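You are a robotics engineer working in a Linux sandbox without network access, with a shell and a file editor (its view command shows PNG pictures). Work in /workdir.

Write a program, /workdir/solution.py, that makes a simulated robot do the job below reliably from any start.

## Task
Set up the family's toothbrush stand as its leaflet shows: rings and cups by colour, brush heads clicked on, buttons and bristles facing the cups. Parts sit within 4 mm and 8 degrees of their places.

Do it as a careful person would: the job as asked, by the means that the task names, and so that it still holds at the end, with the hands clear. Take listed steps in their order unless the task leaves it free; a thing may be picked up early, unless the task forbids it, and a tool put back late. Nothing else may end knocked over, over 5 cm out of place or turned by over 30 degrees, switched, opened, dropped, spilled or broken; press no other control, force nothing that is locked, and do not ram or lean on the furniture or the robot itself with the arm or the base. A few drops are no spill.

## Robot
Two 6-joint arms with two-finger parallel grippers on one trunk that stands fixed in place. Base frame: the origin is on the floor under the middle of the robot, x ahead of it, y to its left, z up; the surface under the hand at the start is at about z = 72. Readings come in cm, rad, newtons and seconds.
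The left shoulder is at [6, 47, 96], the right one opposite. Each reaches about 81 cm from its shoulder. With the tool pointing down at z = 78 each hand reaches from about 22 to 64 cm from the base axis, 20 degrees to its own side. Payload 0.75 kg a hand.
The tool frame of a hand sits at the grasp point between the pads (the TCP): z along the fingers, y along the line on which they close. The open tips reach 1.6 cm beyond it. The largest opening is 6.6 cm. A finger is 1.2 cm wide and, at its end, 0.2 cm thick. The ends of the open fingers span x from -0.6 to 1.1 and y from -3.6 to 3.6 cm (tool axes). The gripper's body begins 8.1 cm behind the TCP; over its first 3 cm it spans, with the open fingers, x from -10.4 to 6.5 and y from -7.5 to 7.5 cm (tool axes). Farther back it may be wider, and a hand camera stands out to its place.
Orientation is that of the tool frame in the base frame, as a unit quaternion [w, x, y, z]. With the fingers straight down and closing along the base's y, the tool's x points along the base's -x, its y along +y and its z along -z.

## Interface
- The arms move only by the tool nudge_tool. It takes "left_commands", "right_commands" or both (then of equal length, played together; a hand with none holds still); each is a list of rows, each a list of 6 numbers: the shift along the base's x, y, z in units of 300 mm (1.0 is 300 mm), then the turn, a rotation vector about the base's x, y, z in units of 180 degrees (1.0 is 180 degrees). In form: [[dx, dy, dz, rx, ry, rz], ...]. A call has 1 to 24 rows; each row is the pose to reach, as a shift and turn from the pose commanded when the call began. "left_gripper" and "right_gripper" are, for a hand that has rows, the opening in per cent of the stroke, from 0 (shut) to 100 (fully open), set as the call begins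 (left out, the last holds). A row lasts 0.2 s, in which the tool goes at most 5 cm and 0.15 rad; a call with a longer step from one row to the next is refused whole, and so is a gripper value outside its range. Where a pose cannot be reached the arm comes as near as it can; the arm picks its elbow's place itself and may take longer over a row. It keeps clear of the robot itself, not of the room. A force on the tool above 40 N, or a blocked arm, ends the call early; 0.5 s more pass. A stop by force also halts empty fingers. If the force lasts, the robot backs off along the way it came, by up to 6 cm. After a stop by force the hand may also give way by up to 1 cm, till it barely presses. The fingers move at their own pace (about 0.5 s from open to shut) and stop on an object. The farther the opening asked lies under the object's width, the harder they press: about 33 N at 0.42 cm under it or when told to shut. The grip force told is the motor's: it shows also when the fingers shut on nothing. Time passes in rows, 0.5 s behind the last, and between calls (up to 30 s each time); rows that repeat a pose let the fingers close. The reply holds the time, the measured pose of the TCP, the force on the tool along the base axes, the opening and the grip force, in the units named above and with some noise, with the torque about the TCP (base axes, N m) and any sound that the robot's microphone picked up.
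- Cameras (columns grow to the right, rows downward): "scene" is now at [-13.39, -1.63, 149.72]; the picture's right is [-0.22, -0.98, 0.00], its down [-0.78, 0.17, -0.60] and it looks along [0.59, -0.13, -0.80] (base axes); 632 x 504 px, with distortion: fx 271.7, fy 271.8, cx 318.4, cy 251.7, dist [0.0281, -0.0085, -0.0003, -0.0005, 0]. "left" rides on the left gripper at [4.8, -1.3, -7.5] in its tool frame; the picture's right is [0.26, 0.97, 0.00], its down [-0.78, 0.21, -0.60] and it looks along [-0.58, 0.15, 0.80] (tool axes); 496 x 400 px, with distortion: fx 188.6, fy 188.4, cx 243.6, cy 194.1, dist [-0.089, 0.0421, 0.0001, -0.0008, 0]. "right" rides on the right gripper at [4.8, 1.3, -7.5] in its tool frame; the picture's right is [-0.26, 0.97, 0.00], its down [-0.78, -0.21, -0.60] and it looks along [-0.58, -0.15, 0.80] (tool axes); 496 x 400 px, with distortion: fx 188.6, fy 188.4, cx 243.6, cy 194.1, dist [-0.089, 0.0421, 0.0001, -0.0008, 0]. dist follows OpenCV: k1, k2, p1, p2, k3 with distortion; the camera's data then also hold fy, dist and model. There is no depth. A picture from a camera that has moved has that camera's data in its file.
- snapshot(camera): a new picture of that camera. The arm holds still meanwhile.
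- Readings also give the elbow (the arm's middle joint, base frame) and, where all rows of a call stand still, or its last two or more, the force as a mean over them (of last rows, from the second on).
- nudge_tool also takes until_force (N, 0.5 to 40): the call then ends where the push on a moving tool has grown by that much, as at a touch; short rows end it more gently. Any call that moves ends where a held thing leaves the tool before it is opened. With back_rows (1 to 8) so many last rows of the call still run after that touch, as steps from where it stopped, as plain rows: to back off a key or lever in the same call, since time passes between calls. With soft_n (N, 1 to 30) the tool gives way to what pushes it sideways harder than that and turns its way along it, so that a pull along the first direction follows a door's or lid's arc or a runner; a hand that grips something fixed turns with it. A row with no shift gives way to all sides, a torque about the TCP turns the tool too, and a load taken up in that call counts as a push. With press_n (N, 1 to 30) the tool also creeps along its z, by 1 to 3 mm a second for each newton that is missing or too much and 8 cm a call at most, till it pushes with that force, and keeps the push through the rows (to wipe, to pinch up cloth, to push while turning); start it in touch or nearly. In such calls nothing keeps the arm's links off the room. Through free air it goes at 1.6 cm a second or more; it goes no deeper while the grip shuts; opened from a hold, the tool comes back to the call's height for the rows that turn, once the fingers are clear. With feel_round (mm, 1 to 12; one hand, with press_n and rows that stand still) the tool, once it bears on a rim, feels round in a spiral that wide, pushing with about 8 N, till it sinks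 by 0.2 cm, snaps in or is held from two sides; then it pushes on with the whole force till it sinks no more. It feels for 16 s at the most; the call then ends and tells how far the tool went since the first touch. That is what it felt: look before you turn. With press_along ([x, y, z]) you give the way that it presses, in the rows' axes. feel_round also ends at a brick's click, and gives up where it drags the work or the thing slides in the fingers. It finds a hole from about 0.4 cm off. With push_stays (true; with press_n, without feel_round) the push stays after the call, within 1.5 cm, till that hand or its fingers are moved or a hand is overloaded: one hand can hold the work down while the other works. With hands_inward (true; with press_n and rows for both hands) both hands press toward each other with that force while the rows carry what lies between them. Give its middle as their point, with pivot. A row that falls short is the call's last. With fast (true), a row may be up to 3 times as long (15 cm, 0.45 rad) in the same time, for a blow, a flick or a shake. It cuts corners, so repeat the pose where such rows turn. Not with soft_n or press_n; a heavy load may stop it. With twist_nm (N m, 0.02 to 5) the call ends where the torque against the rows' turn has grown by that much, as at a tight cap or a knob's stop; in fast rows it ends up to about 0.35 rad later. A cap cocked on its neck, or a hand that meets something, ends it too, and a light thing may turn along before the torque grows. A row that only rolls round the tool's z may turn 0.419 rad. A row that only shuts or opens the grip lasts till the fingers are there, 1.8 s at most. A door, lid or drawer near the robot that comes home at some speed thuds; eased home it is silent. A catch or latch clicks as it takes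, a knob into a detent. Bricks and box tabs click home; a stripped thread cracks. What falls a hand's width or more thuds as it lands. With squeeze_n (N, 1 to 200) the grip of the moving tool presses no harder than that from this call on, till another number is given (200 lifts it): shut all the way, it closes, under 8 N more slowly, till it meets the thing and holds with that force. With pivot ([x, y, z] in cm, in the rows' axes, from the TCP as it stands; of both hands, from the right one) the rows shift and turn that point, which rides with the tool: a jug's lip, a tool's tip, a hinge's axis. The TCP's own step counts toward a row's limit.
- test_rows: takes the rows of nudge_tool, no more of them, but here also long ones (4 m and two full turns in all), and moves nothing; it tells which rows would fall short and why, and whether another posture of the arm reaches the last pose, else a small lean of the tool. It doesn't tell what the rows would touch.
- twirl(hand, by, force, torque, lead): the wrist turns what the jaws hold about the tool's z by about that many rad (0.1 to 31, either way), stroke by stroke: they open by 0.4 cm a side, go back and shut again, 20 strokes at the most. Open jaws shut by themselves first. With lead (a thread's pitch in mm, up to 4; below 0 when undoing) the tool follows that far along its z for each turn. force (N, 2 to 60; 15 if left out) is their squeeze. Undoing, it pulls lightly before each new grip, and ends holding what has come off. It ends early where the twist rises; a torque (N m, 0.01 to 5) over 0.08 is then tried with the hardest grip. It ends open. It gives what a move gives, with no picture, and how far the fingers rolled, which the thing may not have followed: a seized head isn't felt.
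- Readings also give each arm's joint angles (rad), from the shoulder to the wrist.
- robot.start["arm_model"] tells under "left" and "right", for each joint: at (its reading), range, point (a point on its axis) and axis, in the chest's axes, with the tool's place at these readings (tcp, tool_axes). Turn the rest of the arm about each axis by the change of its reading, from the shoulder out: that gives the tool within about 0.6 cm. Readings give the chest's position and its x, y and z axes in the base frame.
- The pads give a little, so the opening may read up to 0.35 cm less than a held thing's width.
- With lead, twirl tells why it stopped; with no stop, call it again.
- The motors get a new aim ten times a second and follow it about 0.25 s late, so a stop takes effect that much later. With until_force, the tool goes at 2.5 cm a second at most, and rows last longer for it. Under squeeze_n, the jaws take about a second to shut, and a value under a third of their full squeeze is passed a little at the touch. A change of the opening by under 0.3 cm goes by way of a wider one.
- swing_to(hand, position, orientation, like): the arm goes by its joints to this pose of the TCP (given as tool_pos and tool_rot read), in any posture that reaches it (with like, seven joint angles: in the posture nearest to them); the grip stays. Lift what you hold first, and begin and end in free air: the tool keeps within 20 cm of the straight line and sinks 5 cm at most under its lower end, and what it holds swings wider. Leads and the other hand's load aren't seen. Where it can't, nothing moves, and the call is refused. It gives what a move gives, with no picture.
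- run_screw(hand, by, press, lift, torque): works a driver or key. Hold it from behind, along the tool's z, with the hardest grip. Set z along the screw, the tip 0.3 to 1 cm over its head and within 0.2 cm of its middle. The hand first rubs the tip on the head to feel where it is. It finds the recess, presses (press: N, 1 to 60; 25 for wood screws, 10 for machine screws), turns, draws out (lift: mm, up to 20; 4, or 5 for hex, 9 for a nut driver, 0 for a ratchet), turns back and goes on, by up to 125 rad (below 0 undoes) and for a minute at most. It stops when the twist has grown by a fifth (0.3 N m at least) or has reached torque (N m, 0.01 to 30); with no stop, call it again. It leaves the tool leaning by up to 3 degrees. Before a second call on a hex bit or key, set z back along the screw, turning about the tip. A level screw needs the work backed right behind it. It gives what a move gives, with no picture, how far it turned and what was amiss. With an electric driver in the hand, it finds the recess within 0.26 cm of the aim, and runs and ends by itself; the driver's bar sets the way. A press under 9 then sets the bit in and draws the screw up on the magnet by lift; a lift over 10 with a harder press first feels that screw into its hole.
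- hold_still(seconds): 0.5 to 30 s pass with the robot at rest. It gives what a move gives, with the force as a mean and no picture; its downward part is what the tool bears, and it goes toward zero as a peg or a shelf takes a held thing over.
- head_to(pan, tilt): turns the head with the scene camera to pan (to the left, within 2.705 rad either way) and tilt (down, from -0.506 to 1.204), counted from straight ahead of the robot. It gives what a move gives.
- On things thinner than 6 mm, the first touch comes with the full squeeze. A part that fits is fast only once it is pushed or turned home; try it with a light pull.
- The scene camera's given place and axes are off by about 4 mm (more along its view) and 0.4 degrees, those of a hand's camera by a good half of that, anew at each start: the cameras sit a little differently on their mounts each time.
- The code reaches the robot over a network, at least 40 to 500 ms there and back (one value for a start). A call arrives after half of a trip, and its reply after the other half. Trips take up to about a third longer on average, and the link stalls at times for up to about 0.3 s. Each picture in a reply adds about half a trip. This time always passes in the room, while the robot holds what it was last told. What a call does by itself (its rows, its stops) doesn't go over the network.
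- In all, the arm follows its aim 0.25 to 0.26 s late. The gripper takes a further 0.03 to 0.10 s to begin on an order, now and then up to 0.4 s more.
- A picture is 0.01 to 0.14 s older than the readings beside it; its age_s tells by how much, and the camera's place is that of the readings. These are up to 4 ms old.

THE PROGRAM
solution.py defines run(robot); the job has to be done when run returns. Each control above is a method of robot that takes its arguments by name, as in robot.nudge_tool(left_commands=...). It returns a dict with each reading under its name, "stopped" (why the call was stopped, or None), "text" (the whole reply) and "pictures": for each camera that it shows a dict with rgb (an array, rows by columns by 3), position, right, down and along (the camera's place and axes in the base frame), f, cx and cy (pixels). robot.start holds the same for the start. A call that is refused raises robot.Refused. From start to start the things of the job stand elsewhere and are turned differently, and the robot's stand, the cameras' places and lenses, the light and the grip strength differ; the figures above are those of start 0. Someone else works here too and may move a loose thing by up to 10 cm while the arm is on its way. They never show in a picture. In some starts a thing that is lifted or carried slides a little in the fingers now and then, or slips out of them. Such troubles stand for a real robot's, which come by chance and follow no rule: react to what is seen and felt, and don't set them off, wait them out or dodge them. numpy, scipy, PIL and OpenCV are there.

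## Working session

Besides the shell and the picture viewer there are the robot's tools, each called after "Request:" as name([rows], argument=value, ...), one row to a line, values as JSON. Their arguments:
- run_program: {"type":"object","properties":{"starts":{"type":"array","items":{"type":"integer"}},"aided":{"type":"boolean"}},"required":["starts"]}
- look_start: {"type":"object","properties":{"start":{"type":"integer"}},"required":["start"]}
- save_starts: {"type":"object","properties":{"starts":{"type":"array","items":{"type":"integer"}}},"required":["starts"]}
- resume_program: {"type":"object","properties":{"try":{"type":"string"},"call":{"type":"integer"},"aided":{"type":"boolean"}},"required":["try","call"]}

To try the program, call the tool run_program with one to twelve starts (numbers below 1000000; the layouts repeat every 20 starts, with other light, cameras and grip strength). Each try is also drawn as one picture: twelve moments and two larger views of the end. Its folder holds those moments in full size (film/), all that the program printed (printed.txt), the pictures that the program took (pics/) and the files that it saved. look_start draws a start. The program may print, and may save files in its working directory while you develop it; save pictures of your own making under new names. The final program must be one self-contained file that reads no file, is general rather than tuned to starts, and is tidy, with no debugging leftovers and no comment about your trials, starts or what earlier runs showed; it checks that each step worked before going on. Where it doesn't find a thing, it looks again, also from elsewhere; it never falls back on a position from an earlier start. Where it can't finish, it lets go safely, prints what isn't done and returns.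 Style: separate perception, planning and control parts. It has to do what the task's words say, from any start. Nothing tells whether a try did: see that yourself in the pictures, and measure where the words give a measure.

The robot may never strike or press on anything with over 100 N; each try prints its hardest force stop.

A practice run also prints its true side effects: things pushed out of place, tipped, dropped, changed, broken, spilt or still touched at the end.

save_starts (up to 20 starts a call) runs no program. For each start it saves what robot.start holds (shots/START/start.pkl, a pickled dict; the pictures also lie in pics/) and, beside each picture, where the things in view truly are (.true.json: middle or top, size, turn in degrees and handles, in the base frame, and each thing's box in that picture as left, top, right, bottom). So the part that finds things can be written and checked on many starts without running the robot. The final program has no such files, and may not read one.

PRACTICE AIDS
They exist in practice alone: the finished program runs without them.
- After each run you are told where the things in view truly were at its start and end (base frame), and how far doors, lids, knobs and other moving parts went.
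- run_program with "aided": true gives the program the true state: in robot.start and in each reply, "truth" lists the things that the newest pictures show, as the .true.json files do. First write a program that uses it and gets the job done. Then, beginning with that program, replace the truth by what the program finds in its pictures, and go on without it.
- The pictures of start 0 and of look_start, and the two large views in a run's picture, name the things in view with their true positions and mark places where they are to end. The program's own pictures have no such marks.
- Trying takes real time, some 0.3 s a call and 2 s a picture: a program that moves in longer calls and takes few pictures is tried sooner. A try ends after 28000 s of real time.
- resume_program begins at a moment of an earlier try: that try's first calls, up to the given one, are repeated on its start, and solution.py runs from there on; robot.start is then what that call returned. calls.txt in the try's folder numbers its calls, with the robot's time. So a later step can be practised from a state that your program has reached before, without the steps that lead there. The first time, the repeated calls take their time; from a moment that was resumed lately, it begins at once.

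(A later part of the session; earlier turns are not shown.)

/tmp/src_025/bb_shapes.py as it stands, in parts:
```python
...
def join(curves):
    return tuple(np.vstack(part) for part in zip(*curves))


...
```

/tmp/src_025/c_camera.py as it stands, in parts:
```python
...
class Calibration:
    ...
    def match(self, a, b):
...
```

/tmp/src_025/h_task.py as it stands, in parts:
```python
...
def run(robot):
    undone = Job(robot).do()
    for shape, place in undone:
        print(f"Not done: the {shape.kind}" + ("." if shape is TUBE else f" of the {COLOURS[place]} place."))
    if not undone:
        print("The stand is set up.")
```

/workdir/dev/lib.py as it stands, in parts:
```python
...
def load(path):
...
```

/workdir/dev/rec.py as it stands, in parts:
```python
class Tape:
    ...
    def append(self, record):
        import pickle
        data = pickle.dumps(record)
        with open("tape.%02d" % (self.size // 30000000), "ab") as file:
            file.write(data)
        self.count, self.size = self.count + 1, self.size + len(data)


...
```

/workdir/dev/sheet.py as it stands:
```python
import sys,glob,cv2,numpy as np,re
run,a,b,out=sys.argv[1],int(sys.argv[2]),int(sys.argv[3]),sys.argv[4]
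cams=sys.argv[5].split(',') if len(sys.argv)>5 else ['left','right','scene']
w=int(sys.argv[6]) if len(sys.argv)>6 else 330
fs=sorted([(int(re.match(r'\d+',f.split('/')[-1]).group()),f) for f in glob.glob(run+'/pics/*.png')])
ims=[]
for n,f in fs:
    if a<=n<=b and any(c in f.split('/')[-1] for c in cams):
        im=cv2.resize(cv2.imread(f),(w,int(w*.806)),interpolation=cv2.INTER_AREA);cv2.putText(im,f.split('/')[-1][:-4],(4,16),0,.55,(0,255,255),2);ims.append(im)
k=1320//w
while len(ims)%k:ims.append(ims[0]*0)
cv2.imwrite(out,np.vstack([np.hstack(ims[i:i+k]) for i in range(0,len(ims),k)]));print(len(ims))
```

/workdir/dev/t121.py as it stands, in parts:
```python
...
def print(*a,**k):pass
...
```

```bash
cd /workdir; cat src/f_plan.py
```

```text
# ======================================================================================
# Planning
# ======================================================================================

# heights: where on its axis a part is held, best first.  bites: how far along the fingers that point lies.
# spare: how much wider than the part the fingers open.  depth: how far it goes into or onto its place.
# leeway: how far to the side of its place it still finds its way in.
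Grip = namedtuple("Grip", "heights bites spare squeeze depth leeway symmetry")
GRIPS = {HANDLE: Grip((6.0, 4.5, 10.2), (0.3, 0.9), 2.4, 200, 1.7, 0.12, 360),
         RING: Grip((0.9, 0.5), (1.1,), 1.8, 200, 2.65, 0.22, 10),
         HEAD: Grip((1.9, 2.6), (0.5, 1.15, 1.35), 2.4, 200, 0.8, 0.22, 360),
         TUBE: Grip((4.5, 3.4, 6.0), (0.3, 0.9), 2.6, 18, 1.7, 0.12, 180),
         CUP: Grip((6.3, 4.5), (0.3,), 1.2, 18, 0.6, 0.15, 10)}
LIFT, OPEN, BERTH = 3.4, 1.2, 0.45
# What it costs to stand a part on the tray on its way: any other part, and a head, which falls over easily.
DETOUR = (11.0, 25.0)
# The robot's platform, with the berth that the arms give it: the height of its top, and balls along its front edge.
PLATFORM_TOP = 83.0
PLATFORM_EDGE = np.array([(16.5, y, z, 3.3) for y in range(-36, 37, 2) for z in (80, 77)])
Misfit = namedtuple("Misfit", "aside above lean turned")
Access = namedtuple("Access", "cost grasp away opening")
Transfer = namedtuple("Transfer", "cost arm part goal pick place final")


def misfit(shape, pose, goal):
    """How far a part is from a goal: aside, above, leaning, and turned as far as its symmetry lets that show."""
    offset, period = pose[:3, 3] - goal[:3, 3], rad(GRIPS[shape].symmetry)
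    turned = (yaw_of(inverse(goal) @ pose) + period / 2) % period - period / 2 if period > 1 else 0.0
    return Misfit(np.linalg.norm(offset[:2]), offset[2], np.arccos(np.clip(pose[:3, 2] @ goal[:3, 2], -1, 1)), turned)


def sits(shape, pose, goal, slack=1.0):
    """Whether a part is in its place and wants a small turn at the most.  It may seem to lie deeper than it can."""
    limits = np.array([0.35, 0.6 if shape is HEAD else 0.35, rad(12 if shape in (RING, HEAD) else 5), rad(45)])
    miss = misfit(shape, pose, goal)
    return (np.abs(miss._replace(above=max(miss.above, miss.above / -2))) < slack * limits).all()


def turns_due(world, part):
    """The turns that a seated part, and what is fixed to it, lack."""
    return np.array([-misfit(each.shape, each.pose, world.goal(each)).turned for each in world.fixed(part)])


def turn_wanted(world, part):
    """By how much a seated part, together with what is fixed to it, should be turned; 0 if it stands as well as need be."""
    turns = turns_due(world, part)
    return 0.0 if np.abs(turns).max() < rad(5.5 if part.clicked else 4) or abs(turns.mean()) < rad(1.5) else turns.mean()


def tool_for(arm, goal, near):
    """The tool pose that has the held part at the goal, turned as near to the tool pose near as symmetry allows."""
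    now = near @ arm.in_hand
    yaw = yaw_of(inverse(goal) @ now) - misfit(arm.part.shape, now, goal).turned
    return goal @ upright((0, 0, 0), yaw) @ inverse(arm.in_hand)


def width_at(shape, grasp):
    """How wide a part is between the fingers of a grasp."""
    depth, width, _ = shape.section_at(apply(grasp, (0.3, 0, 0.6))[2])
    return 2 * np.hypot(depth * grasp[0, 1], width * grasp[1, 1])


@cache
def grasps_of(shape, anyhow=False):
    """Tool poses in a part's frame, what each costs, and its kind: grasps that the part's symmetry makes alike.

    A head may roll as it is gripped, and is best held where the hand's camera faces its bristles.
    Slanting fingers reach past a ring's middle, lest it dart out of them.
    anyhow: the wider choice that will do for shifting a lying part.
    """
    grip, poses, costs, kinds = GRIPS[shape], [], [], {}
    heights = shape.height * np.array([0.35, 0.45, 0.25, 0.55, 0.12]) if anyhow else grip.heights
    tilts = range(30, 160, 12) if anyhow else (0, 15, 25, 35, 42, 50, 58, 66, 75, 90, 105, 120)
    options = itertools.product(enumerate(heights), enumerate(grip.bites), tilts, (0, 180), range(0, 360, 10))
    for (high, height), (deep, bite), tilt, roll, heading in options:
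        point = (0.55 * np.sin(rad(tilt)) ** 2 * (shape is RING), 0, height)
        poses.append(upright(0, rad(heading)) @ make_pose(point, hand_turn(0, rad(tilt), rad(roll))) @ make_pose((-0.3, 0, -bite)))
        askew = min((abs(heading - 180) + roll) / 35, 1) ** 2 * (shape is HEAD)
        costs.append(high + 1.5 * deep + roll / 90 + (2 * high if anyhow else ((tilt - 38) / 22) ** 2 + 4 * askew))
        kinds.setdefault((height, bite, tilt, roll, heading % grip.symmetry), []).append(len(poses) - 1)
    return np.array(poses), np.array(costs), np.array(list(kinds.values()))


def grasps_like(shape, grasp):
    """One grasp and those that the part's symmetry makes alike, in the same form."""
    poses = np.array([upright((0, 0, 0), rad(yaw)) @ grasp for yaw in range(0, 360, GRIPS[shape].symmetry)])
    return poses, np.zeros(len(poses)), np.arange(len(poses))[None]


def arm_balls(chain, q):
    _, points, _ = chain.frames(q)
    centres = np.vstack([np.linspace(chain.shoulder, points[2], 6), np.linspace(points[2], points[4], 8)[1:]])
    return np.c_[centres, np.full(len(centres), 4.0)]


class Space:
    """What one arm has to keep clear of, as balls."""

    def __init__(self, world, arm, other=None, without=(), berth=BERTH):
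        self.world, self.arm, self.chain = world, arm, arm.chain
        points = np.vstack([part.cloud for part in world.known(arm.part, *without)] + [world.clutter])
        self.balls, self.edge = np.vstack([np.c_[points, np.full(len(points), berth)], PLATFORM_EDGE]), world.tray_edge()
        if other:
            self.avoid(np.vstack([Hand(other.tool, other.opening).balls(), arm_balls(other.chain, other.joints)]))

    def avoid(self, balls):
        self.balls = np.vstack([self.balls, balls + [0, 0, 0, 1.5]])

    def apart_from(self, pose, shape):
        """The same space without the top of the handle that a ring or a head at this pose sits on."""
        space = copy.copy(self)
        if shape in (RING, HEAD):
            space.balls = self.balls[np.linalg.norm((self.balls[:, :3] - pose[:3, 3]) / [1.6, 1.6, 3.2], axis=1) > 1]
        return space

    def headroom(self, hand):
        """The room under the hand; the fingertips may come much nearer to the ground than the rest."""
        below = np.where(hand.corners[:, 0] < PLATFORM_EDGE[0, 0], PLATFORM_TOP, self.world.ground(hand.corners, 0.3))
        above = hand.corners[:, 2] - below
        room = np.where(apply(hand.back, hand.corners)[:, 2] > 0, 6 * above - 0.3, above - 0.3).min()
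        near = self.edge[np.linalg.norm(self.edge[:, :3] - hand.tool[:3, 3], axis=1) < 5]
        return min(room, 2.5 * (hand.distance(near[:, :3]) - near[:, 3]).min() - 0.2) if len(near) else room

    def gap(self, q, opening, load=None, target=None):
        """The room round the arm, up to 2 cm.  load: a shape and its pose in the hand.  target: points between the fingers."""
        hand = Hand(self.chain.forward(q), opening)
        gaps = [2.0, self.headroom(hand)]
        local = apply(hand.back, self.balls[:, :3])
        near = (np.abs(local - [-3, 0, -7.2]) - [9.5, 7.5, 8.8]).max(axis=1) < self.balls[:, 3] + 2
        if near.any():
            gaps.append((hand.distance(self.balls[near, :3]) - self.balls[near, 3]).min())
        if target is not None:
            gaps.append((hand.distance(target).min() - 0.15) * 4)
        if load and min(gaps) > 0:
            shape, pose = load[0], hand.tool @ load[1]
            near = np.linalg.norm(self.balls[:, :3] - apply(pose, shape.middle), axis=1) < shape.extent + self.balls[:, 3] + 2
            if near.any():
                gaps.append((shape.distance(apply(inverse(pose), self.balls[near, :3])) - self.balls[near, 3]).min())
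            cloud = apply(pose, shape.cloud)
            gaps.append((cloud[:, 2] - self.world.ground(cloud, 1.0)).min() - 0.3)
        links = arm_balls(self.chain, q)[6:]
        high = self.balls[self.balls[:, 2] + self.balls[:, 3] > links[:, 2].min() - 6]
        if len(high) and min(gaps) > 0:
            gaps.append((cdist(links[:, :3], high[:, :3]) - links[:, 3:] - high[:, 3]).min())
        return min(gaps)

    def line_gap(self, tool, shift, opening, target=None):
        """The least room on a straight way from a tool pose."""
        least = 2.0
        for share in np.linspace(1, 0, int(np.linalg.norm(shift) / 1.2) + 2)[:-1]:
            q = self.chain.solve(shifted(tool, shift * share))
            least = min(least, self.gap(q, opening, target=target) if self.chain.strain(q) < np.inf else -1)
            if least < 0:
                break
        return least

    def access(self, shape, pose, grasp):
        """How the hand gets to a grasp on a part at pose, or away from it; None if it can't."""
        tool, target, width = pose @ grasp, apply(pose, shape.cloud), width_at(shape, grasp)
        if Hand(tool, width).distance(target).min() < -0.22:
            return None
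        q, best = self.chain.solve(tool), None
        opening = min(STROKE, width + GRIPS[shape].spare)
        if self.gap(q, width + 1.0) > self.gap(q, opening) + 0.15 < 0.9:
            opening = min(opening, width + 1.0)
        room = self.gap(q, opening, target=target)
        if room > 0:
            room = min(room, self.line_gap(tool, UP * LIFT, width))
        back = -tool[:3, 2]
        for extra, way in ((0, back), (0.2, UP), (0.3, unit(back * LEVEL + UP * 0.3))) if room > 0 else ():
            away = way * (3.5 + 1.1 * shape.radius)
            least = min(room, self.line_gap(tool, away, opening, target))
            if least > 0 and self.gap(self.chain.solve(shifted(tool, away)), opening, target=target) > 0.5:
                cost = extra + 3 * max(1 - least, 0) ** 2
                best = best if best and best.cost <= cost else Access(cost, grasp, away, opening)
                if least == room:
                    break
        return best

    def raised(self, q, level):
        """The joint angles with the tool lifted to a level, and drawn in as far as that needs."""
        tool = self.chain.forward(q)
        inward = unit((self.chain.shoulder - tool[:3, 3]) * LEVEL)
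        tries = self.chain.solve(np.array([shifted(tool, UP * max(level - tool[2, 3], 0) + inward * d) for d in range(0, 16, 2)]))
        good = tries[self.chain.strain(tries) < np.inf]
        return good[0] if len(good) else q

    def over(self, q):
        """The joint angles with the tool in the open above all that may stand loose on the table."""
        lifted = (self.raised(q, self.world.stand[2, 3] + level) for level in (15, 19, 23))
        return next((high for high in lifted if self.gap(high, STROKE) > OPEN), q)

    def way_out(self, q, opening, load):
        """Joint angles from q along the roomiest straight line into the open; None if there is none."""
        tool, gap = self.chain.forward(q), self.gap(q, opening, load)
        if gap >= OPEN:
            return [q]
        best, merit = None, min(gap, 0.1) - 0.4
        ways = unit(np.array([way for way in itertools.product((0, -1, 1), repeat=3) if any(way)]))
        for way in np.vstack([UP, ways @ tool[:3, :3].T, ways]):
            path, least = [q], np.inf
            for reach in np.arange(0.7, 14, 0.7):
                path.append(self.chain.solve(shifted(tool, way * reach)))
                if not np.abs(path[-1] - path[-2]).max() < 0.2 or self.chain.leeway(path[-1]) < min(0.05, self.chain.leeway(q)):
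                    break
                gap = self.gap(path[-1], opening, load)
                least = min(least, gap - 0.04 * reach)
                if least <= merit:
                    break
                if gap >= OPEN:
                    best, merit = path, least
                    break
        return best

    def route(self, goal, opening, load=None):
        """The way to the goal as stretches of joint waypoints, each with its pace; None if none is found."""
        chain = self.chain
        outward, inward = (self.way_out(q, opening, load) for q in (self.arm.joints, goal))
        if not outward or not inward or self.gap(goal, opening, load) < -0.3:
            return None
        start, end = outward[-1], inward[-1]
        levels = min(chain.forward(q)[2, 3] for q in (start, end)) + np.array([3, 6, 9, 12, 15, 19, 24])

        @cache
        def clear(a, b, room):
            count = int((np.abs(np.subtract(a, b)) * [60, 60, 45, 20, 22, 12]).sum() / 1.5) + 2
            return all(self.gap(q, opening, load) > room for q in np.random.default_rng(0).permutation(np.linspace(a, b, count)))

        def ways():
            yield OPEN - 0.2, []
            for room, level in itertools.product((OPEN - 0.2, 0.6), levels):
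                yield room, [self.raised(start, level), self.raised(end, level)]
            chance = np.random.default_rng(1)
            for _ in range(300):
                first, last = (self.raised(q + chance.normal(size=6) * chance.choice([0, 0.1]), chance.choice(levels))
                               for q in (start, end))
                middle = self.raised((first + last) / 2 + chance.normal(size=6) * 0.2, chance.choice(levels))
                if max(chain.strain(q) for q in (first, middle, last)) < np.inf:
                    yield 0.6, [first, middle, last]

        for room, way in ways():
            legs = list(itertools.pairwise(tuple(q) for q in [start] + way + [end]))
            if all(clear(a, b, room) for a, b in legs):
                legs = [([np.array(b)], 1.8 if load else 2.4) for a, b in legs if np.abs(np.subtract(a, b)).max() > 1e-3]
                return [leg for leg in [(outward[1:], 1.0)] + legs + [(inward[-2::-1], 1.0)] if leg[0]]
        return None


class Site:
    """The grasps that one arm has on a part at one pose, worked out as they are asked for."""

    def __init__(self, space, shape, pose, grasps, misses=()):
        self.space, self.shape, self.pose, self.known = space.apart_from(pose, shape), shape, pose, {}
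        self.grasps, costs, self.kinds = grasps
        tools, chain = pose @ self.grasps, space.chain
        strain = np.maximum(*(chain.strain(chain.solve(shifted(tools, UP * z))) for z in (0, LIFT + 1.5)))
        slant = np.abs(tools[:, 2, 1])
        self.costs = np.where((slant < 0.4) & (tools[:, 2, 2] < -0.05), strain + costs / 2 + 30 * slant ** 2, np.inf)
        for miss in misses:
            if np.linalg.norm(miss[:3, 3] - apply(pose, shape.middle)) < shape.extent + 1.5:
                self.costs += 5 * np.exp(-((tools - miss)[:, :3, :3] ** 2).sum(axis=(1, 2)) / 0.6)
        self.bounds = self.costs[self.kinds].min(axis=1)

    def best(self, kind):
            best = None
            for i in sorted(self.kinds[kind], key=lambda i: self.costs[i]):
                if self.costs[i] >= (best.cost - 0.1 if best else np.inf):
                    break
                access = self.space.access(self.shape, self.pose, self.grasps[i])
                if access and (not best or access.cost + self.costs[i] < best.cost):
                    best = access._replace(cost=access.cost + self.costs[i])
            self.known[kind] = best
        return self.known[kind]


class Planner:
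    """Plans how to take one part nearer to its place."""

    def __init__(self, world, arms, part, without=(), berth=BERTH):
        self.world, self.part, self.shape = world, part, part.shape
        self.spaces = [Space(world, arm, without=[part, *without], berth=berth) for arm in arms]
        self.here = self.sites(part.pose)

    def sites(self, pose, anyhow=False):
        return [Site(space, self.shape, pose, grasps_of(self.shape, anyhow), self.part.misses) for space in self.spaces]

    def link(self, starts, ends, final=False):
        """The cheapest transfer by one arm between two poses, or None."""
        best = None
        options = [(bound, i, kind) for i in range(len(starts))
                   for kind, bound in enumerate(starts[i].bounds + ends[i].bounds) if bound < np.inf]
        for bound, i, kind in sorted(options):
            if best and bound > best.cost - 0.2:
                break
            pick = starts[i].best(kind)
            place = pick and ends[i].best(kind)
            if place and (not best or pick.cost + place.cost < best.cost):
                best = Transfer(pick.cost + place.cost, starts[i].space.arm, self.part, ends[i].pose, pick, place, final)
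        return best

    def spots(self, toward, pose, count):
        """Free places on the tray for the part in a pose about the origin, roomy ones on the way to a point first."""
        world, half, room = self.world, self.world.tray_size, self.shape.radius
        grid = apply(world.tray, [(x, y, 0) for x in np.arange(-half[0], half[0]) for y in np.arange(-half[1], half[1])])
        spines = grid[:, None] + apply(pose, np.linspace(0 * UP, self.shape.height * UP, 6)) * LEVEL
        things = KDTree(np.vstack([self.spaces[0].balls[:, :3], world.pins])[:, :2])
        free = things.query(spines[..., :2])[0].min(axis=1) - room
        cost = cdist(grid, [toward, self.part.middle]) @ [0.1, 0.04] - np.minimum(free, 4.5)
        cost[(free < 1.0) | ((world.inside_tray(spines) < room + 0.8) | world.on_stand(spines, room + 1.5)).any(axis=1)] = np.inf
        for _ in range(count):
            if cost.min() < np.inf:
                spot = grid[cost.argmin()]
                cost[np.linalg.norm(grid - spot, axis=1) < 4] = np.inf
                yield spot

    def standing(self, goal):
        """Poses in which the part may be stood on the tray, turned as nearly as at its goal as can be."""
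        spots = list(self.spots(goal[:3, 3], make_pose(), 10))
        for yaw in sorted(range(-180, 180, 40), key=abs) if GRIPS[self.shape].symmetry > 10 else [0]:
            for spot in spots[:10 if abs(yaw) < 30 else 4]:
                yield upright(spot, yaw_of(goal) + rad(yaw))

    def lying(self, goal):
        """Poses in which the part may be laid on the tray, as it lies now but turned about the vertical."""
        axis = inverse(self.world.tray)[:3, :3] @ self.part.pose[:3, 2]
        for bearing in (90, -90, 60, -60, 120, -120, 30, -30, 0, 150, -150):
            pose = resting(self.shape, rotation(UP * (rad(bearing) - np.arctan2(axis[1], axis[0]))) @ self.part.pose[:3, :3])
            yield from (shifted(pose, spot) for spot in self.spots(goal[:3, 3], pose, 4))

    def direct(self, goal):
        return self.link(self.here, self.sites(goal), final=True)

    def staged(self, goal):
        """A transfer to a pose on the tray from which the goal is easier to reach."""
        there, plans = self.sites(goal), []
        for pose in self.standing(goal):
            sites = self.sites(pose)
            first = self.link(self.here, sites)
            second = first and self.link(sites, there)
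            plans += [first._replace(cost=first.cost + second.cost)] if second else []
            if len(plans) == 3:
                break
        return min(plans, key=lambda plan: plan.cost, default=None)

    def relaid(self, goal):
        """A transfer that lays a lying part so that it can be stood up next."""
        here, ups = self.sites(self.part.pose, True), [self.sites(up) for up in itertools.islice(self.standing(goal), 0, None, 4)]
        for pose in self.lying(goal):
            first, sites = self.link(here, self.sites(pose, True)), self.sites(pose)
            if first and any(self.link(sites, up) for up in ups):
                return first._replace(cost=first.cost + 40)
        return None

    def roundabout(self, goal):
        return self.staged(goal) or (self.relaid(goal) if lean_of(self.part.pose) > 1 else None)

    def aside(self, goal, point):
        """A transfer to a pose on the tray that is well away from a point."""
        poses = (pose for pose in self.standing(shifted(goal, 2 * (self.world.tray[:3, 3] - point)))
                 if np.linalg.norm(pose[:2, 3] - point[:2]) > 12)
        return next(filter(None, (self.link(self.here, self.sites(pose)) for pose in poses)), None)

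    def onward(self, goal, final):
        """Where the first arm can put the part as it now holds it: at the goal, or else anywhere on the tray."""
        space = self.spaces[0]
        grasps = grasps_like(self.shape, inverse(space.arm.in_hand))
        for pose in itertools.chain([goal] * final, self.standing(goal), self.lying(goal) if self.shape is not RING else ()):
            place = Site(space, self.shape, pose, grasps).best(0)
            if place:
                return Transfer(place.cost, space.arm, self.part, pose, None, place, pose is goal)
        return None


def candidates(world, shape, place):
    """The loose parts that may go to a place, the nearest first; one that takes up the place leaves no choice."""
    loose = [part for part in world.known() if part.shape is shape and not part.seated
             and (part.place == place or part.colour == "pale" and not part.clicked)]
    distances = {part: separation(part.pose, world.goal(part, place)) for part in loose}
    loose.sort(key=distances.get)
    return loose[:1] if loose and distances[loose[0]] < 2 else loose


def regrets(world, planners, place):
    """For each of some like parts: how much harder the other places are to fill if it goes to this one."""
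    shape = planners[0].shape
    later = [i for i in range(len(COLOURS)) if i != place and world.has_place(shape, i) and not world.seated(shape, i)]
    costs = np.full((len(planners), len(later) * (len(planners) > 1)), DETOUR[shape is HEAD])
    for row, column in np.ndindex(costs.shape):
        if plan := planners[row].direct(world.goal(planners[row].part, later[column])):
            costs[row, column] = min(plan.cost, costs[row, column])
    totals = np.array([rest[linear_sum_assignment(rest)].sum() for rest in (np.delete(costs, i, axis=0) for i in range(len(costs)))])
    return totals - totals.min()


def plan_move(world, arms, parts, place, berth):
    """A move that takes one of the parts toward a place, one that has fallen or else the fittest; None if there is none."""
    planners, goal = [Planner(world, arms, part, berth=berth) for part in parts], world.goal(parts[0], place)
    for planner in planners:
        if len(parts) > 1 and lean_of(planner.part.pose) > 0.5 and (plan := planner.direct(goal) or planner.roundabout(goal)):
            return plan
    options = sorted(zip(regrets(world, planners, place), planners), key=lambda option: option[0])
    plans = [(plan.cost + regret, plan) for regret, planner in options if (plan := planner.direct(goal))]
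    if all(plan.cost > 9 and plan.part.shape is not HEAD for _, plan in plans):
        detours = ((plan.cost + regret, plan) for regret, planner in options if (plan := planner.roundabout(goal)))
        plans += itertools.islice(detours, 1)
    return min(plans, key=lambda option: option[0])[1] if plans else None


def plan_step(world, arms, parts, place):
    """The next move toward having one of the parts in a place; the hand passes close by other things only if it must."""
    return (plan_move(world, arms, parts, place, BERTH) or plan_move(world, arms, parts, place, 0.25)
            or plan_clearing(world, arms, parts[0], world.goal(parts[0], place)) or plan_move(world, arms, parts, place, 0.08))


def plan_turn(world, arms, part, turn):
    """How to turn a seated part in its place, by itself or else by what is fixed to it; None if neither can be gripped."""
    plans = (Planner(world, arms, each).direct(each.pose @ upright((0, 0, 0), turn)) for each in world.fixed(part))
    return next(filter(None, plans), None)


def plan_clearing(world, arms, part, goal):
    """A move that takes aside a loose part that keeps the hands from this one or from its goal."""
    ends = np.array([part.middle, goal[:3, 3]])
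    for other in sorted(world.known(part), key=lambda p: cdist([p.middle], ends).min()):
        if not other.seated and cdist([other.middle], ends).min() < 14:
            planner = Planner(world, arms, part, [other])
            plan = (planner.direct(goal) or planner.roundabout(goal)) and Planner(world, arms, other).aside(goal, part.middle)
            if plan:
                return plan
    return None


def plan_views(space, focus, bearings, points, screens, distances):
    """Joint angles from which an arm's camera sees the points, best first.  bearings: pairs of azimuth and cost."""
    seat, options = space.arm.eye.seat, []
    for (azimuth, cost), distance, elevation in itertools.product(bearings, distances, (15, 27, 40)):
        eye = focus + distance * (rotation(UP * azimuth) @ [np.cos(rad(elevation)), 0, np.sin(rad(elevation))])
        axes = hand_turn(azimuth + np.pi, rad(76 - elevation))
        options.append((cost + distance / 6 + ((elevation - 25) / 20) ** 2, make_pose(eye - axes @ seat[:3, 3], axes), eye))
    joints = space.chain.solve(np.array([tool for _, tool, _ in options]))
    costs = space.chain.strain(joints) / 3 + [cost for cost, _, _ in options]
    good = []
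    for i in np.argsort(costs)[:np.isfinite(costs).sum()]:
        if len(good) < 15 and space.gap(joints[i], STROKE) > OPEN:
            hidden = np.any([screen.hides(points, options[i][2]) for screen in screens], axis=0)
            good.append((costs[i] + 6 * hidden.mean(), i))
    return [(cost, joints[i]) for cost, i in sorted(good)[:3]]


def plan_watch(world, arm, other, goal):
    """The other arm's space, and where its camera sees from the side how the part that this arm holds meets its place."""
    part, space = arm.part, Space(world, other, arm)
    space.avoid(np.c_[part.cloud, np.zeros(len(part.cloud))][::8])
    space.avoid(Hand(tool_for(arm, goal, arm.tool), STROKE).balls())
    focus = goal[:3, 3] + UP * GRIPS[part.shape].depth
    toward = apply(arm.tool, arm.eye.seat[:3, 3]) - focus
    bearings = [(np.arctan2(toward[1], toward[0]) + turn, 4 * (1 - abs(np.sin(turn)))) for turn in rad(np.arange(-150, 151, 15))]
    points = np.vstack([circle(focus + UP * z, part.shape.radius, 8)[0] for z in (0.1, 1.2)])
    screens = [Hand(arm.tool, arm.opening)] + world.known(part, world.bearer(part))
    return space, plan_views(space, focus, bearings, points, screens, (14, 17, 21, 26, 33))


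def plan_front_view(world, arm, parts, front, side):
    """Where an arm's camera sees parts whose fronts have this bearing: from a little to one side, a tube from half-way."""
    points = np.array([apply(part.pose, (part.shape.mark or part.shape).middle) for part in parts])
    aside = 40 if parts[0].shape is TUBE else 12
    bearings = [(front + side * rad(aside + off), (off / 10) ** 2) for off in (0, -8, 8, 16, -16, 24, -24)]
    distances = np.array([14, 17, 21, 26]) + 0.2 * np.ptp(points[:, 2])
    return plan_views(Space(world, arm), points.mean(axis=0), bearings, points, world.known(*parts), distances)
```

```bash
cd /workdir; cat > dev/heads.py <<'E'
# last close front view of a given spot in each run
import sys,glob,json,re,cv2,numpy as np
def crop(run,P,half=4.0,size=260):
    best=None
    for f in glob.glob(run+'/pics/*.json'):
        if 'scene' in f or 'true' in f:continue
        c=json.load(open(f));n=int(re.match(r'\d+',f.split('/')[-1]).group())
        d=np.array(P)-c['position'];r=np.linalg.norm(d);l=np.array([c['right'],c['down'],c['along']])@d
        if l[2]>0 and r<27 and np.hypot(*l[:2])/l[2]<.45 and d[0]/np.hypot(*d[:2])>.85 and (best is None or n>best[0]):best=n,f,l,c
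    n,f,l,c=best;im=cv2.imread(f[:-4]+'png');u=c['cx']+c['f']*l[0]/l[2];v=c['cy']+c['f']*l[1]/l[2];s=size/(2*half*c['f']/l[2])
    flip=-1 if c['down'][2]>0 else 1
    M=np.array([[s*flip,0,size/2-s*flip*u],[0,s*flip,size*.75-s*flip*v]])
    o=cv2.warpAffine(im,M,(size,int(size*1.5)),flags=cv2.INTER_CUBIC);cv2.putText(o,run[-3:]+' '+f.split('/')[-1][:-5],(3,15),0,.5,(0,0,255),2);return o
ims=[crop(glob.glob('runs/%s_start%s'%(sys.argv[1],a.split(':')[0]))[0],[float(x) for x in a.split(':')[1].split(',')]+[88.5],4.5) for a in sys.argv[2:]]
while len(ims)%5:ims.append(ims[0]*0)
cv2.imwrite('/tmp/a.png',np.vstack([np.hstack(ims[i:i+5]) for i in range(0,len(ims),5)]))
E
python3 dev/heads.py 025 200:57,-11.3 201:57,-4.2 202:57,6.2 203:57,-6.3 204:57,-11.2 205:62,-14.2 206:57,16.1 207:62,-6.3 208:62,18.4 208:62,11.1 209:62,-16.2
```

```text
(no output)
```

View /tmp/a.png

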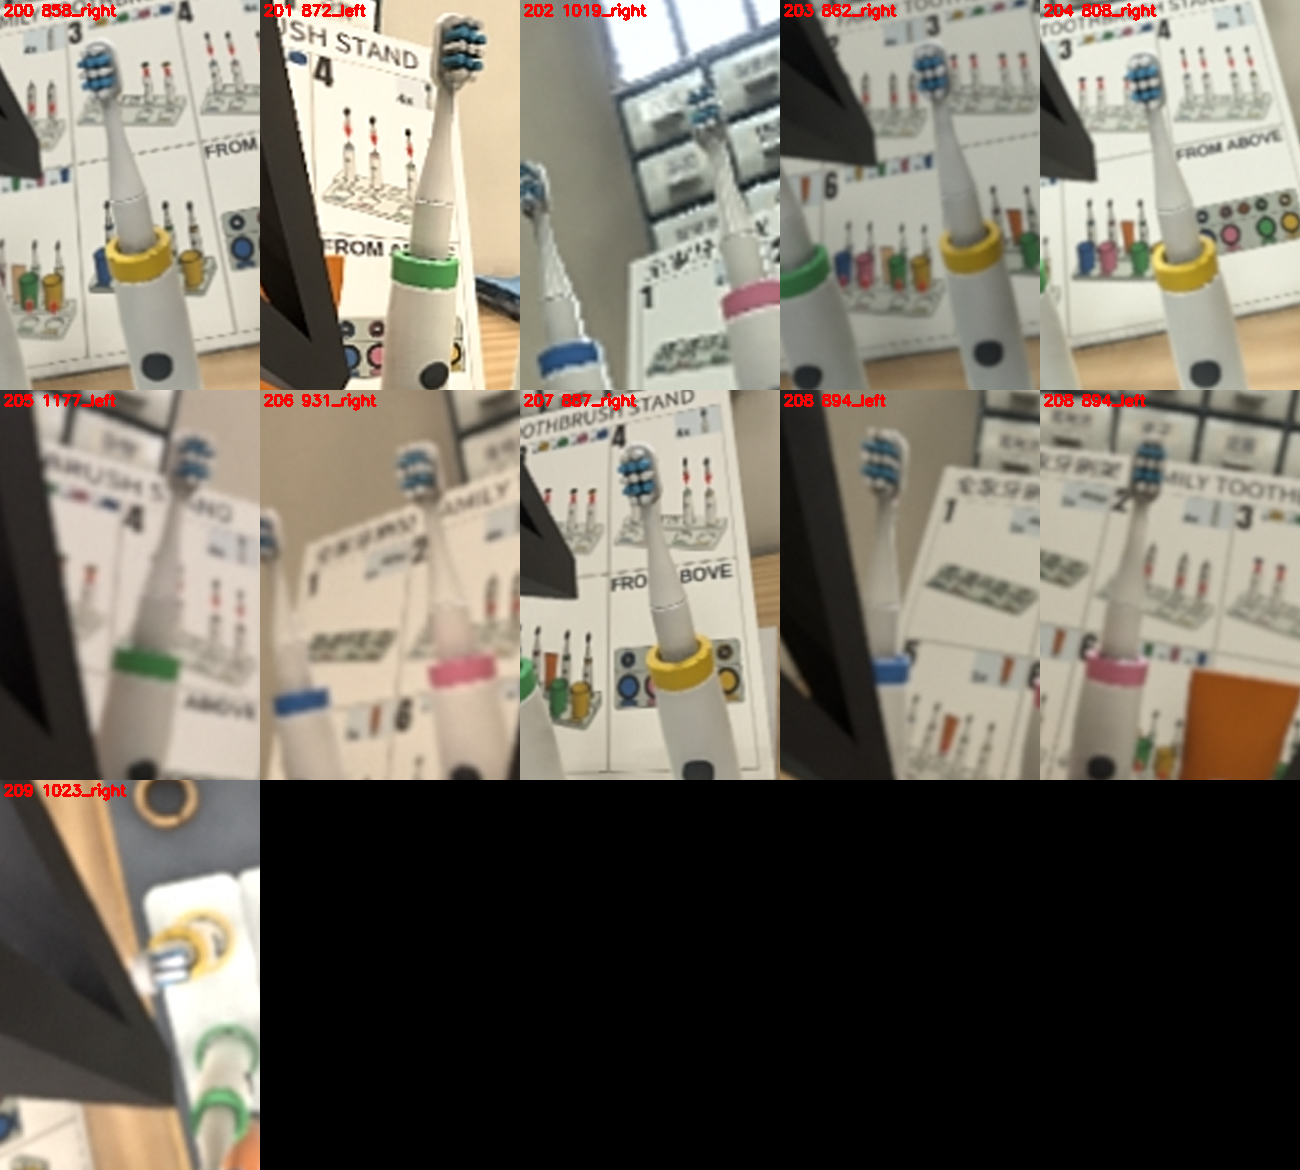

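```bash
cd /workdir; cat src/g_control.py; for n in 207; do ls runs/025_start$n/pics | grep png | sort -n | tr '\n' ' ' | sed 's/.png//g; s/_left/l/g; s/_right/r/g; s/_scene/s/g' | cut -c1-1500; done
```

```text
# ======================================================================================
# Control
# ======================================================================================

class Arm:
    """One arm's state, and the aims that make up for its sag and for the play of its sticking joints."""

    PLAY = np.array([4.3, 11.5, 8.3, 2.3, 1.9, 3.7]) / 1000
    SAG = np.array([0, 0.17, 0.17, 0.8, 0.43, 0.8]) / 1000
    STIFFNESS = np.array([100, 260, 235, 50, 100, 50]) * 100

    def __init__(self, side, start):
        self.side, self.hand = side, 1 if side == "left" else -1
        self.model = Chain(start["arm_model"][side], make_pose(start["chest position"], np.transpose(start["chest axes"])))
        self.read(start)
        self.eye = Eye(start["pictures"][side], self.model, self.model.forward(self.reading))
        self.aim, self.bias = self.reading.copy(), np.zeros(6)
        self.part = self.in_hand = self.gripped = None

    def read(self, reply):
        self.angles = reply[self.side + "_joint angles"]
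        q = np.array(self.angles)[Chain.JOINTS]
        self.reading = self.model.refine(make_pose(reply[self.side + "_tool_pos"], self.model.forward(q)[:3, :3]), q)
        self.opening, self.force = reply[self.side + "_opening"], np.array(reply[self.side + "_contact_force"])

    @property
    def chain(self):
        return self.eye.chain

    @property
    def joints(self):
        return self.reading + self.eye.zeros

    @property
    def tool(self):
        return self.chain.forward(self.joints)

    def screens(self, near):
        """What of this arm hides things from a camera; from afar its rough bulk will do."""
        hand = Hand(self.tool, self.opening)
        return [Balls(arm_balls(self.chain, self.joints)), hand if near else Balls(hand.balls())]

    def stance(self, x, y, z, heading, tilt, roll):
        """The joint angles for a pose that is given for the left arm, in degrees, and mirrored for the right one."""
        return self.chain.solve(make_pose((x, y * self.hand, z), hand_turn(*rad([heading * self.hand, tilt, roll * self.hand]))))

    def outward(self, point):
        return unit((point - self.chain.shoulder) * LEVEL)

    def slant(self, point):
        """A way down to a point on which each of the three big joints keeps turning."""
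        return 0.4 * self.outward(point) + 0.3 * self.hand * np.cross(self.outward(point), UP) - UP

    def rest_aim(self, q):
        """The aim under which the joints rest at q, in the middle of their play."""
        tool, points, axes = self.chain.frames(q)
        weights = ((points[2], 2), (points[4], 4), (apply(tool, (-2, 0, -11)), 6))
        moment = sum(np.cross(axes, place - points)[:, 2] * (np.arange(6) < joints) for place, joints in weights)
        return q - self.eye.zeros + self.SAG * moment + self.bias

    def aims(self, path):
        """The aims that lead along a path of joint angles, and the way that each joint last turns."""
        way, aims, reached = np.zeros(6), [], self.joints
        for q in path:
            moving = np.abs(q - reached) > 3e-4
            way, reached = np.where(moving, np.sign(q - reached), way), np.where(moving, q, reached)
            aims.append(np.clip(self.rest_aim(q) + way * self.PLAY, *(self.model.limits + [0.003, -0.003]).T))
        return aims, way


class Rig:
    """The robot's controls: joint paths, the grippers and the cameras."""

    def __init__(self, robot):
        self.robot, self.thud = robot, False
        self.arms = [Arm(side, robot.start) for side in SIDES]
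        self.head = Eye(robot.start["pictures"]["scene"])
        for arm in self.arms:
            self.anchor(arm)

    def other(self, arm):
        return self.arms[arm is self.arms[0]]

    def read(self, reply):
        self.thud |= "thud" in str(reply.get("heard"))
        for arm in self.arms:
            arm.read(reply)
            if arm.part:
                arm.part.pose = arm.tool @ arm.in_hand
                arm.part.clicked |= arm.part.shape is HEAD and "snap" in str(reply.get("heard"))
        DEBUG["t"] = reply["t"]  #DBG
        return reply

    def anchor(self, arm):
        """Gives the arm a known aim where it stands; rows count from the last aim."""
        arm.aim = arm.rest_aim(arm.joints)
        pose = arm.model.forward(arm.aim)
        quaternion = np.roll(Rotation.from_matrix(pose[:3, :3]).as_quat(), 1)
        try:
            self.read(self.robot.swing_to(hand=arm.side, position=pose[:3, 3].tolist(),
                                          orientation=quaternion.tolist(), like=list(arm.angles)))
        except self.robot.Refused:
            arm.aim = arm.rest_aim(arm.joints)

    def send(self, aims, **options):
        """Plays lists of aims, one for each arm named; returns the last reply."""
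        for arm, todo in aims.items():
            aims[arm] = []
            for a, b in zip([arm.aim] + todo, todo):
                step = difference(arm.model.forward(b), arm.model.forward(a))
                count = int(max(np.linalg.norm(step[:3]) / 4.6, np.linalg.norm(step[3:]) / 0.14)) + 1
                aims[arm] += list(np.linspace(a, b, count + 1)[1:])
        length = max(map(len, aims.values()))
        for chunk in np.array_split(np.arange(length), -(-length // 24)):
            for arm, todo in aims.items():
                begin, rows = arm.model.forward(arm.aim), [todo[min(i, len(todo) - 1)] for i in chunk]
                options[arm.side + "_commands"] = [
                    (difference(arm.model.forward(q), begin) / np.repeat([30, np.pi], 3)).tolist() for q in rows]
                arm.aim = rows[-1]
            reply = self.read(self.robot.nudge_tool(**options))
            if reply.get("heard"): print("   SOUND", reply["heard"])  #DBG
            if reply["stopped"] or "out of reach" in reply["text"]:
                print("STOP", reply["stopped"], [l for l in reply["text"].split("\n") if "reach" in l])  #DBG
                for arm in aims:
                    self.anchor(arm)
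                raise Doubt(f"the arm was stopped: {reply['stopped'] or 'out of reach'}")
        return reply

    def travel(self, routes, pace=2.4, free=True):
        """Moves arms through their joint waypoints, easing in and out, at about pace cm a row."""
        paths, lengths = {}, {}
        for arm, route in routes.items():
            corners = [arm.joints] + list(route)
            paths[arm] = np.vstack([corners[:1]] + [np.linspace(a, b, 5)[1:] for a, b in zip(corners, corners[1:])])
            tools = [arm.chain.forward(q) for q in paths[arm]]
            steps = np.array([difference(b, a) for a, b in zip(tools, tools[1:])])
            costs = np.c_[np.linalg.norm(steps[:, :3], axis=1), 28 * np.linalg.norm(steps[:, 3:], axis=1),
                          20 * np.abs(np.diff(paths[arm], axis=0))].max(axis=1)
            lengths[arm] = np.r_[0, np.cumsum(costs + 1e-9)]
        rows = max(length[-1] for length in lengths.values()) / pace + 2
        legs = int(rows / 19) + 1
        ease = (1 - np.cos(np.linspace(0, np.pi, int(rows / legs) + 1)[1:])) / 2
        for leg in range(legs):
            aims, ways = {}, {}
            for arm, length in lengths.items():
                marks = (leg + ease) / legs * length[-1]
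                aims[arm], ways[arm] = arm.aims(np.array([np.interp(marks, length, q) for q in paths[arm].T]).T)
                if leg == legs - 1:
                    aims[arm] += [aims[arm][-1]] * 2 + [arm.rest_aim(paths[arm][-1])]
            self.send(aims)
        for arm, path in paths.items():
            if free:
                arm.bias = np.clip(arm.bias + 0.5 * (path[-1] - arm.joints) * np.abs(ways[arm]), -0.03, 0.03)

    def straight(self, arm, goal, pace=1.0, free=True):
        """Moves the tool along a straight line to a pose."""
        start = arm.tool
        count = int(np.linalg.norm(difference(goal, start)[:3]) / 2) + 1
        route = arm.chain.solve(np.array([between(start, goal, (i + 1) / count) for i in range(count)]))
        if not np.isfinite(route).all() or np.abs(route[-1] - arm.joints).max() > 1.2:
            raise Trouble("a straight move is out of reach")
        self.travel({arm: route}, pace, free)

    def turn(self, arm, point, angle):
        """Turns the tool about the vertical through a point."""
        turns = [upright(point, share * angle) @ make_pose(-point) for share in np.linspace(0, 1, int(abs(angle) / 0.05) + 2)[1:]]
        route = arm.chain.solve(np.array(turns) @ arm.tool)
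        if not np.isfinite(route).all():
            raise Trouble("a turn is out of reach")
        self.travel({arm: route}, 0.6, free=False)

    def shift(self, arm, shifts):
        """Shifts the aim without turning it, which the arm follows more finely than a turn."""
        start = arm.model.forward(arm.aim)
        self.send({arm: [arm.model.refine(shifted(start, shift), arm.aim) for shift in shifts]})

    def glide(self, arm, point, target):
        """Brings a point that rides with the tool down to a target, unless something holds it back.

        It comes in on a slant, on which no joint has to turn back.
        """
        way, target = arm.slant(target), target - 0.1 * arm.outward(target)
        for left in (0.75, 0.5, 0.25, 0):
            miss = target - way * left - apply(arm.tool, point)
            self.shift(arm, [miss / 2, miss] + [miss + way * 0.1, miss + way * 0.1 - UP * 0.6] * (left == 0))
            print("   glide", left, ((apply(arm.tool, point) - target + way * left) * 10).round(1), arm.force)  #DBG
            if np.linalg.norm(target - way * left - apply(arm.tool, point)) > 1.25:
                break

    def presses(self, arm, point, forces):
        """Pushes straight down at a point that rides with the tool, and yields each of the forces once it is reached."""
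        give = -arm.chain.jacobian(arm.joints, apply(arm.tool, point))[2] / arm.STIFFNESS
        rest = arm.rest_aim(arm.joints) + np.sign(give) * arm.PLAY
        before, start = apply(arm.tool, point), arm.joints  #DBG
        for force in forces:
            self.send({arm: list(np.linspace(arm.aim, rest + give * force, 4)[1:])})
            print("   press", force, ((apply(arm.tool, point) - before) * 10).round(1), arm.force, ((arm.joints - start) * 1000).round(0), arm.part.clicked)  #DBG
            yield force

    def ease_off(self, arm):
        self.send({arm: list(np.linspace(arm.aim, arm.rest_aim(arm.joints), 6)[1:])})

    def grip(self, arm, opening, squeeze=200):
        share = float(np.clip(100 * opening / STROKE, 0, 100))
        self.send({arm: [arm.aim] * (7 if opening == 0 else 3)}, squeeze_n=squeeze, **{arm.side + "_gripper": share})

    def look(self, arm=None):
        """A picture from an arm's camera, or else from the head's."""
        side = arm.side if arm else "scene"
        picture = self.robot.snapshot(camera=side)["pictures"][side]
        if not arm:
            return View(picture, self.head)
        view = View(picture, arm.eye, arm.reading, arm.opening)
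        arm.reading = view.joints
        if arm.part:
            arm.part.pose = arm.tool @ arm.in_hand
        return view
000l 000r 000s 003l 004r 008l 009r 011l 012r 015l 016r 021l 022r 025l 026r 028l 029r 033l 034r 038l 039r 042l 043r 045l 046r 047s 051l 052s 057l 058s 064l 070l 075l 076r 086l 087r 096l 098l 107r 108s 110r 111s 117r 121r 126r 127l 129r 130l 133r 134l 141r 142l 145r 146l 155r 156l 165r 166l 175r 176l 184r 185l 194r 195l 203r 204l 216r 219r 224r 225l 227r 228l 236r 237l 239r 240l 249r 250l 258l 260l 265l 266s 269l 270s 275l 279l 285l 286r 294l 295r 305l 307l 313r 314s 317r 318s 323r 328r 333r 334l 342r 343l 351r 353r 359l 360s 362l 363s 369l 373l 378l 379r 381l 382r 384l 385r 391l 392r 397l 400l 406r 407s 409r 410s 416r 418r 424r 433l 434s 436l 437s 443l 449l 455l 456r 458l 459r 465l 466r 471l 473l 477l 478s 480l 481s 487l 491l 495l 496r 498l 499r 506l 507r 512l 514l 520r 521s 524r 525s 531r 537r 541r 542l 544r 545l 552r 553l 558r 560r 562r 564r 571l 572s 577l 578s 583l 587l 591l 592r 594l 595r 602l 603r 618l 619r 625l 627l 629l 631l 634l 635s 639l 640s 645l 649l 652l 653r 655l 656r 658l 659r 672l 673r 679l 681l 686l 691l 696l 697s 700l 701s 706l 710l 714l 715r 728l 729r 739l 741l 743l 745l 751r 752s 757r 758s 763r 767r 770r 771l 773r 774l 776r 777l 791r 792l 800r 802r 808r 809s 812r 813s 819r 826r 827l 833r 839l 840s 842l 843s 849l 854l 859l 860r 868l 869r 877l 883r 885r 887r 891l 893l 895l 897l 899l 901l 904l 905s 907l 908s 916l 917r 920l 921r 923l 924r 926l 927r 931l 932r 934l 935r 937l 938r 941l 942r 945l 946r 948l 949r 951l 952r 953s 957l 958s 960l 961s 966l 972l 976l 977r 
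```

```bash
cd /workdir; python3 dev/sheet.py runs/025_start207 117 250 /tmp/a.png left,right 264
```

```text
40
```

View /tmp/a.png

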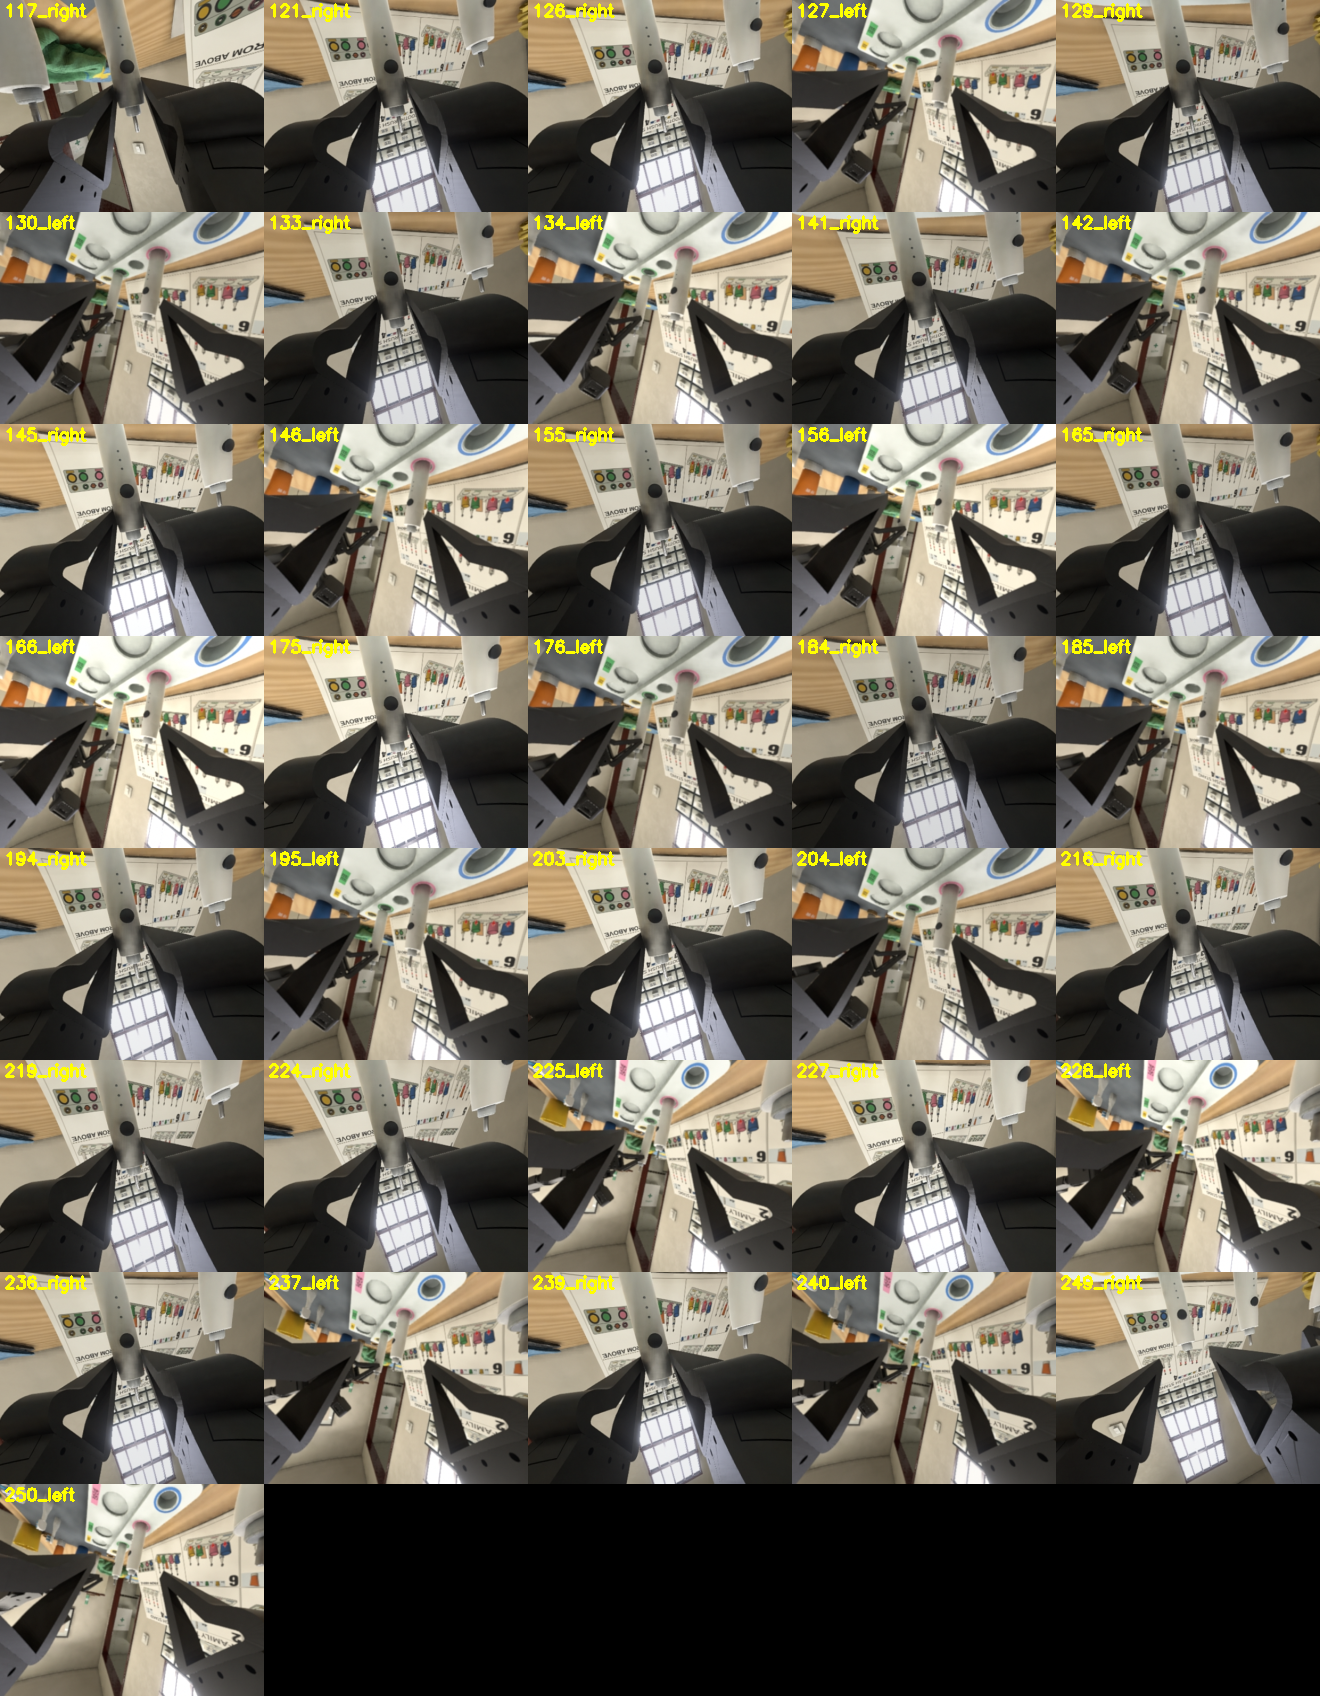

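```bash
cd /workdir; cat > dev/surveys.py <<'E'
import sys,glob,re
for run in sys.argv[1:]:
    fs=sorted((int(re.match(r'\d+',f.split('/')[-1]).group()),f.split('_')[-1][0]) for f in glob.glob(run+'/pics/*.png'))
    s=''.join(c for n,c in fs)
    print(run,[fs[m.start()][0] for m in re.finditer('(lr){11}s',s)],fs[-1][0])
E
python3 dev/surveys.py runs/025_start20*
```

```text
runs/025_start200 [3] 1041
runs/025_start201 [3] 983
runs/025_start202 [3, 327] 1062
runs/025_start203 [3, 282] 1045
runs/025_start204 [3, 912] 1029
runs/025_start205 [3, 1070] 1181
runs/025_start206 [3, 278] 971
runs/025_start207 [3, 916] 1117
runs/025_start208 [3] 1028
runs/025_start209 [3, 1017] 1132
```

```bash
cd /workdir; python3 dev/sheet.py runs/025_start204 880 915 /tmp/a1.png left,right 264;python3 dev/sheet.py runs/025_start205 1035 1072 /tmp/a2.png left,right 264; python3 dev/sheet.py runs/025_start207 903 918 /tmp/a3.png left,right 264; python3 dev/sheet.py runs/025_start203 265 284 /tmp/a4.png left,right 264;python3 dev/sheet.py runs/025_start206 260 280 /tmp/a5.png left,right 264; python3 -c "
import cv2,numpy as np
cv2.imwrite('/tmp/a.png',np.vstack([cv2.imread('/tmp/a%d.png'%i) for i in (1,2,3,4,5)]))"
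```

```text
10
10
5
5
5
```

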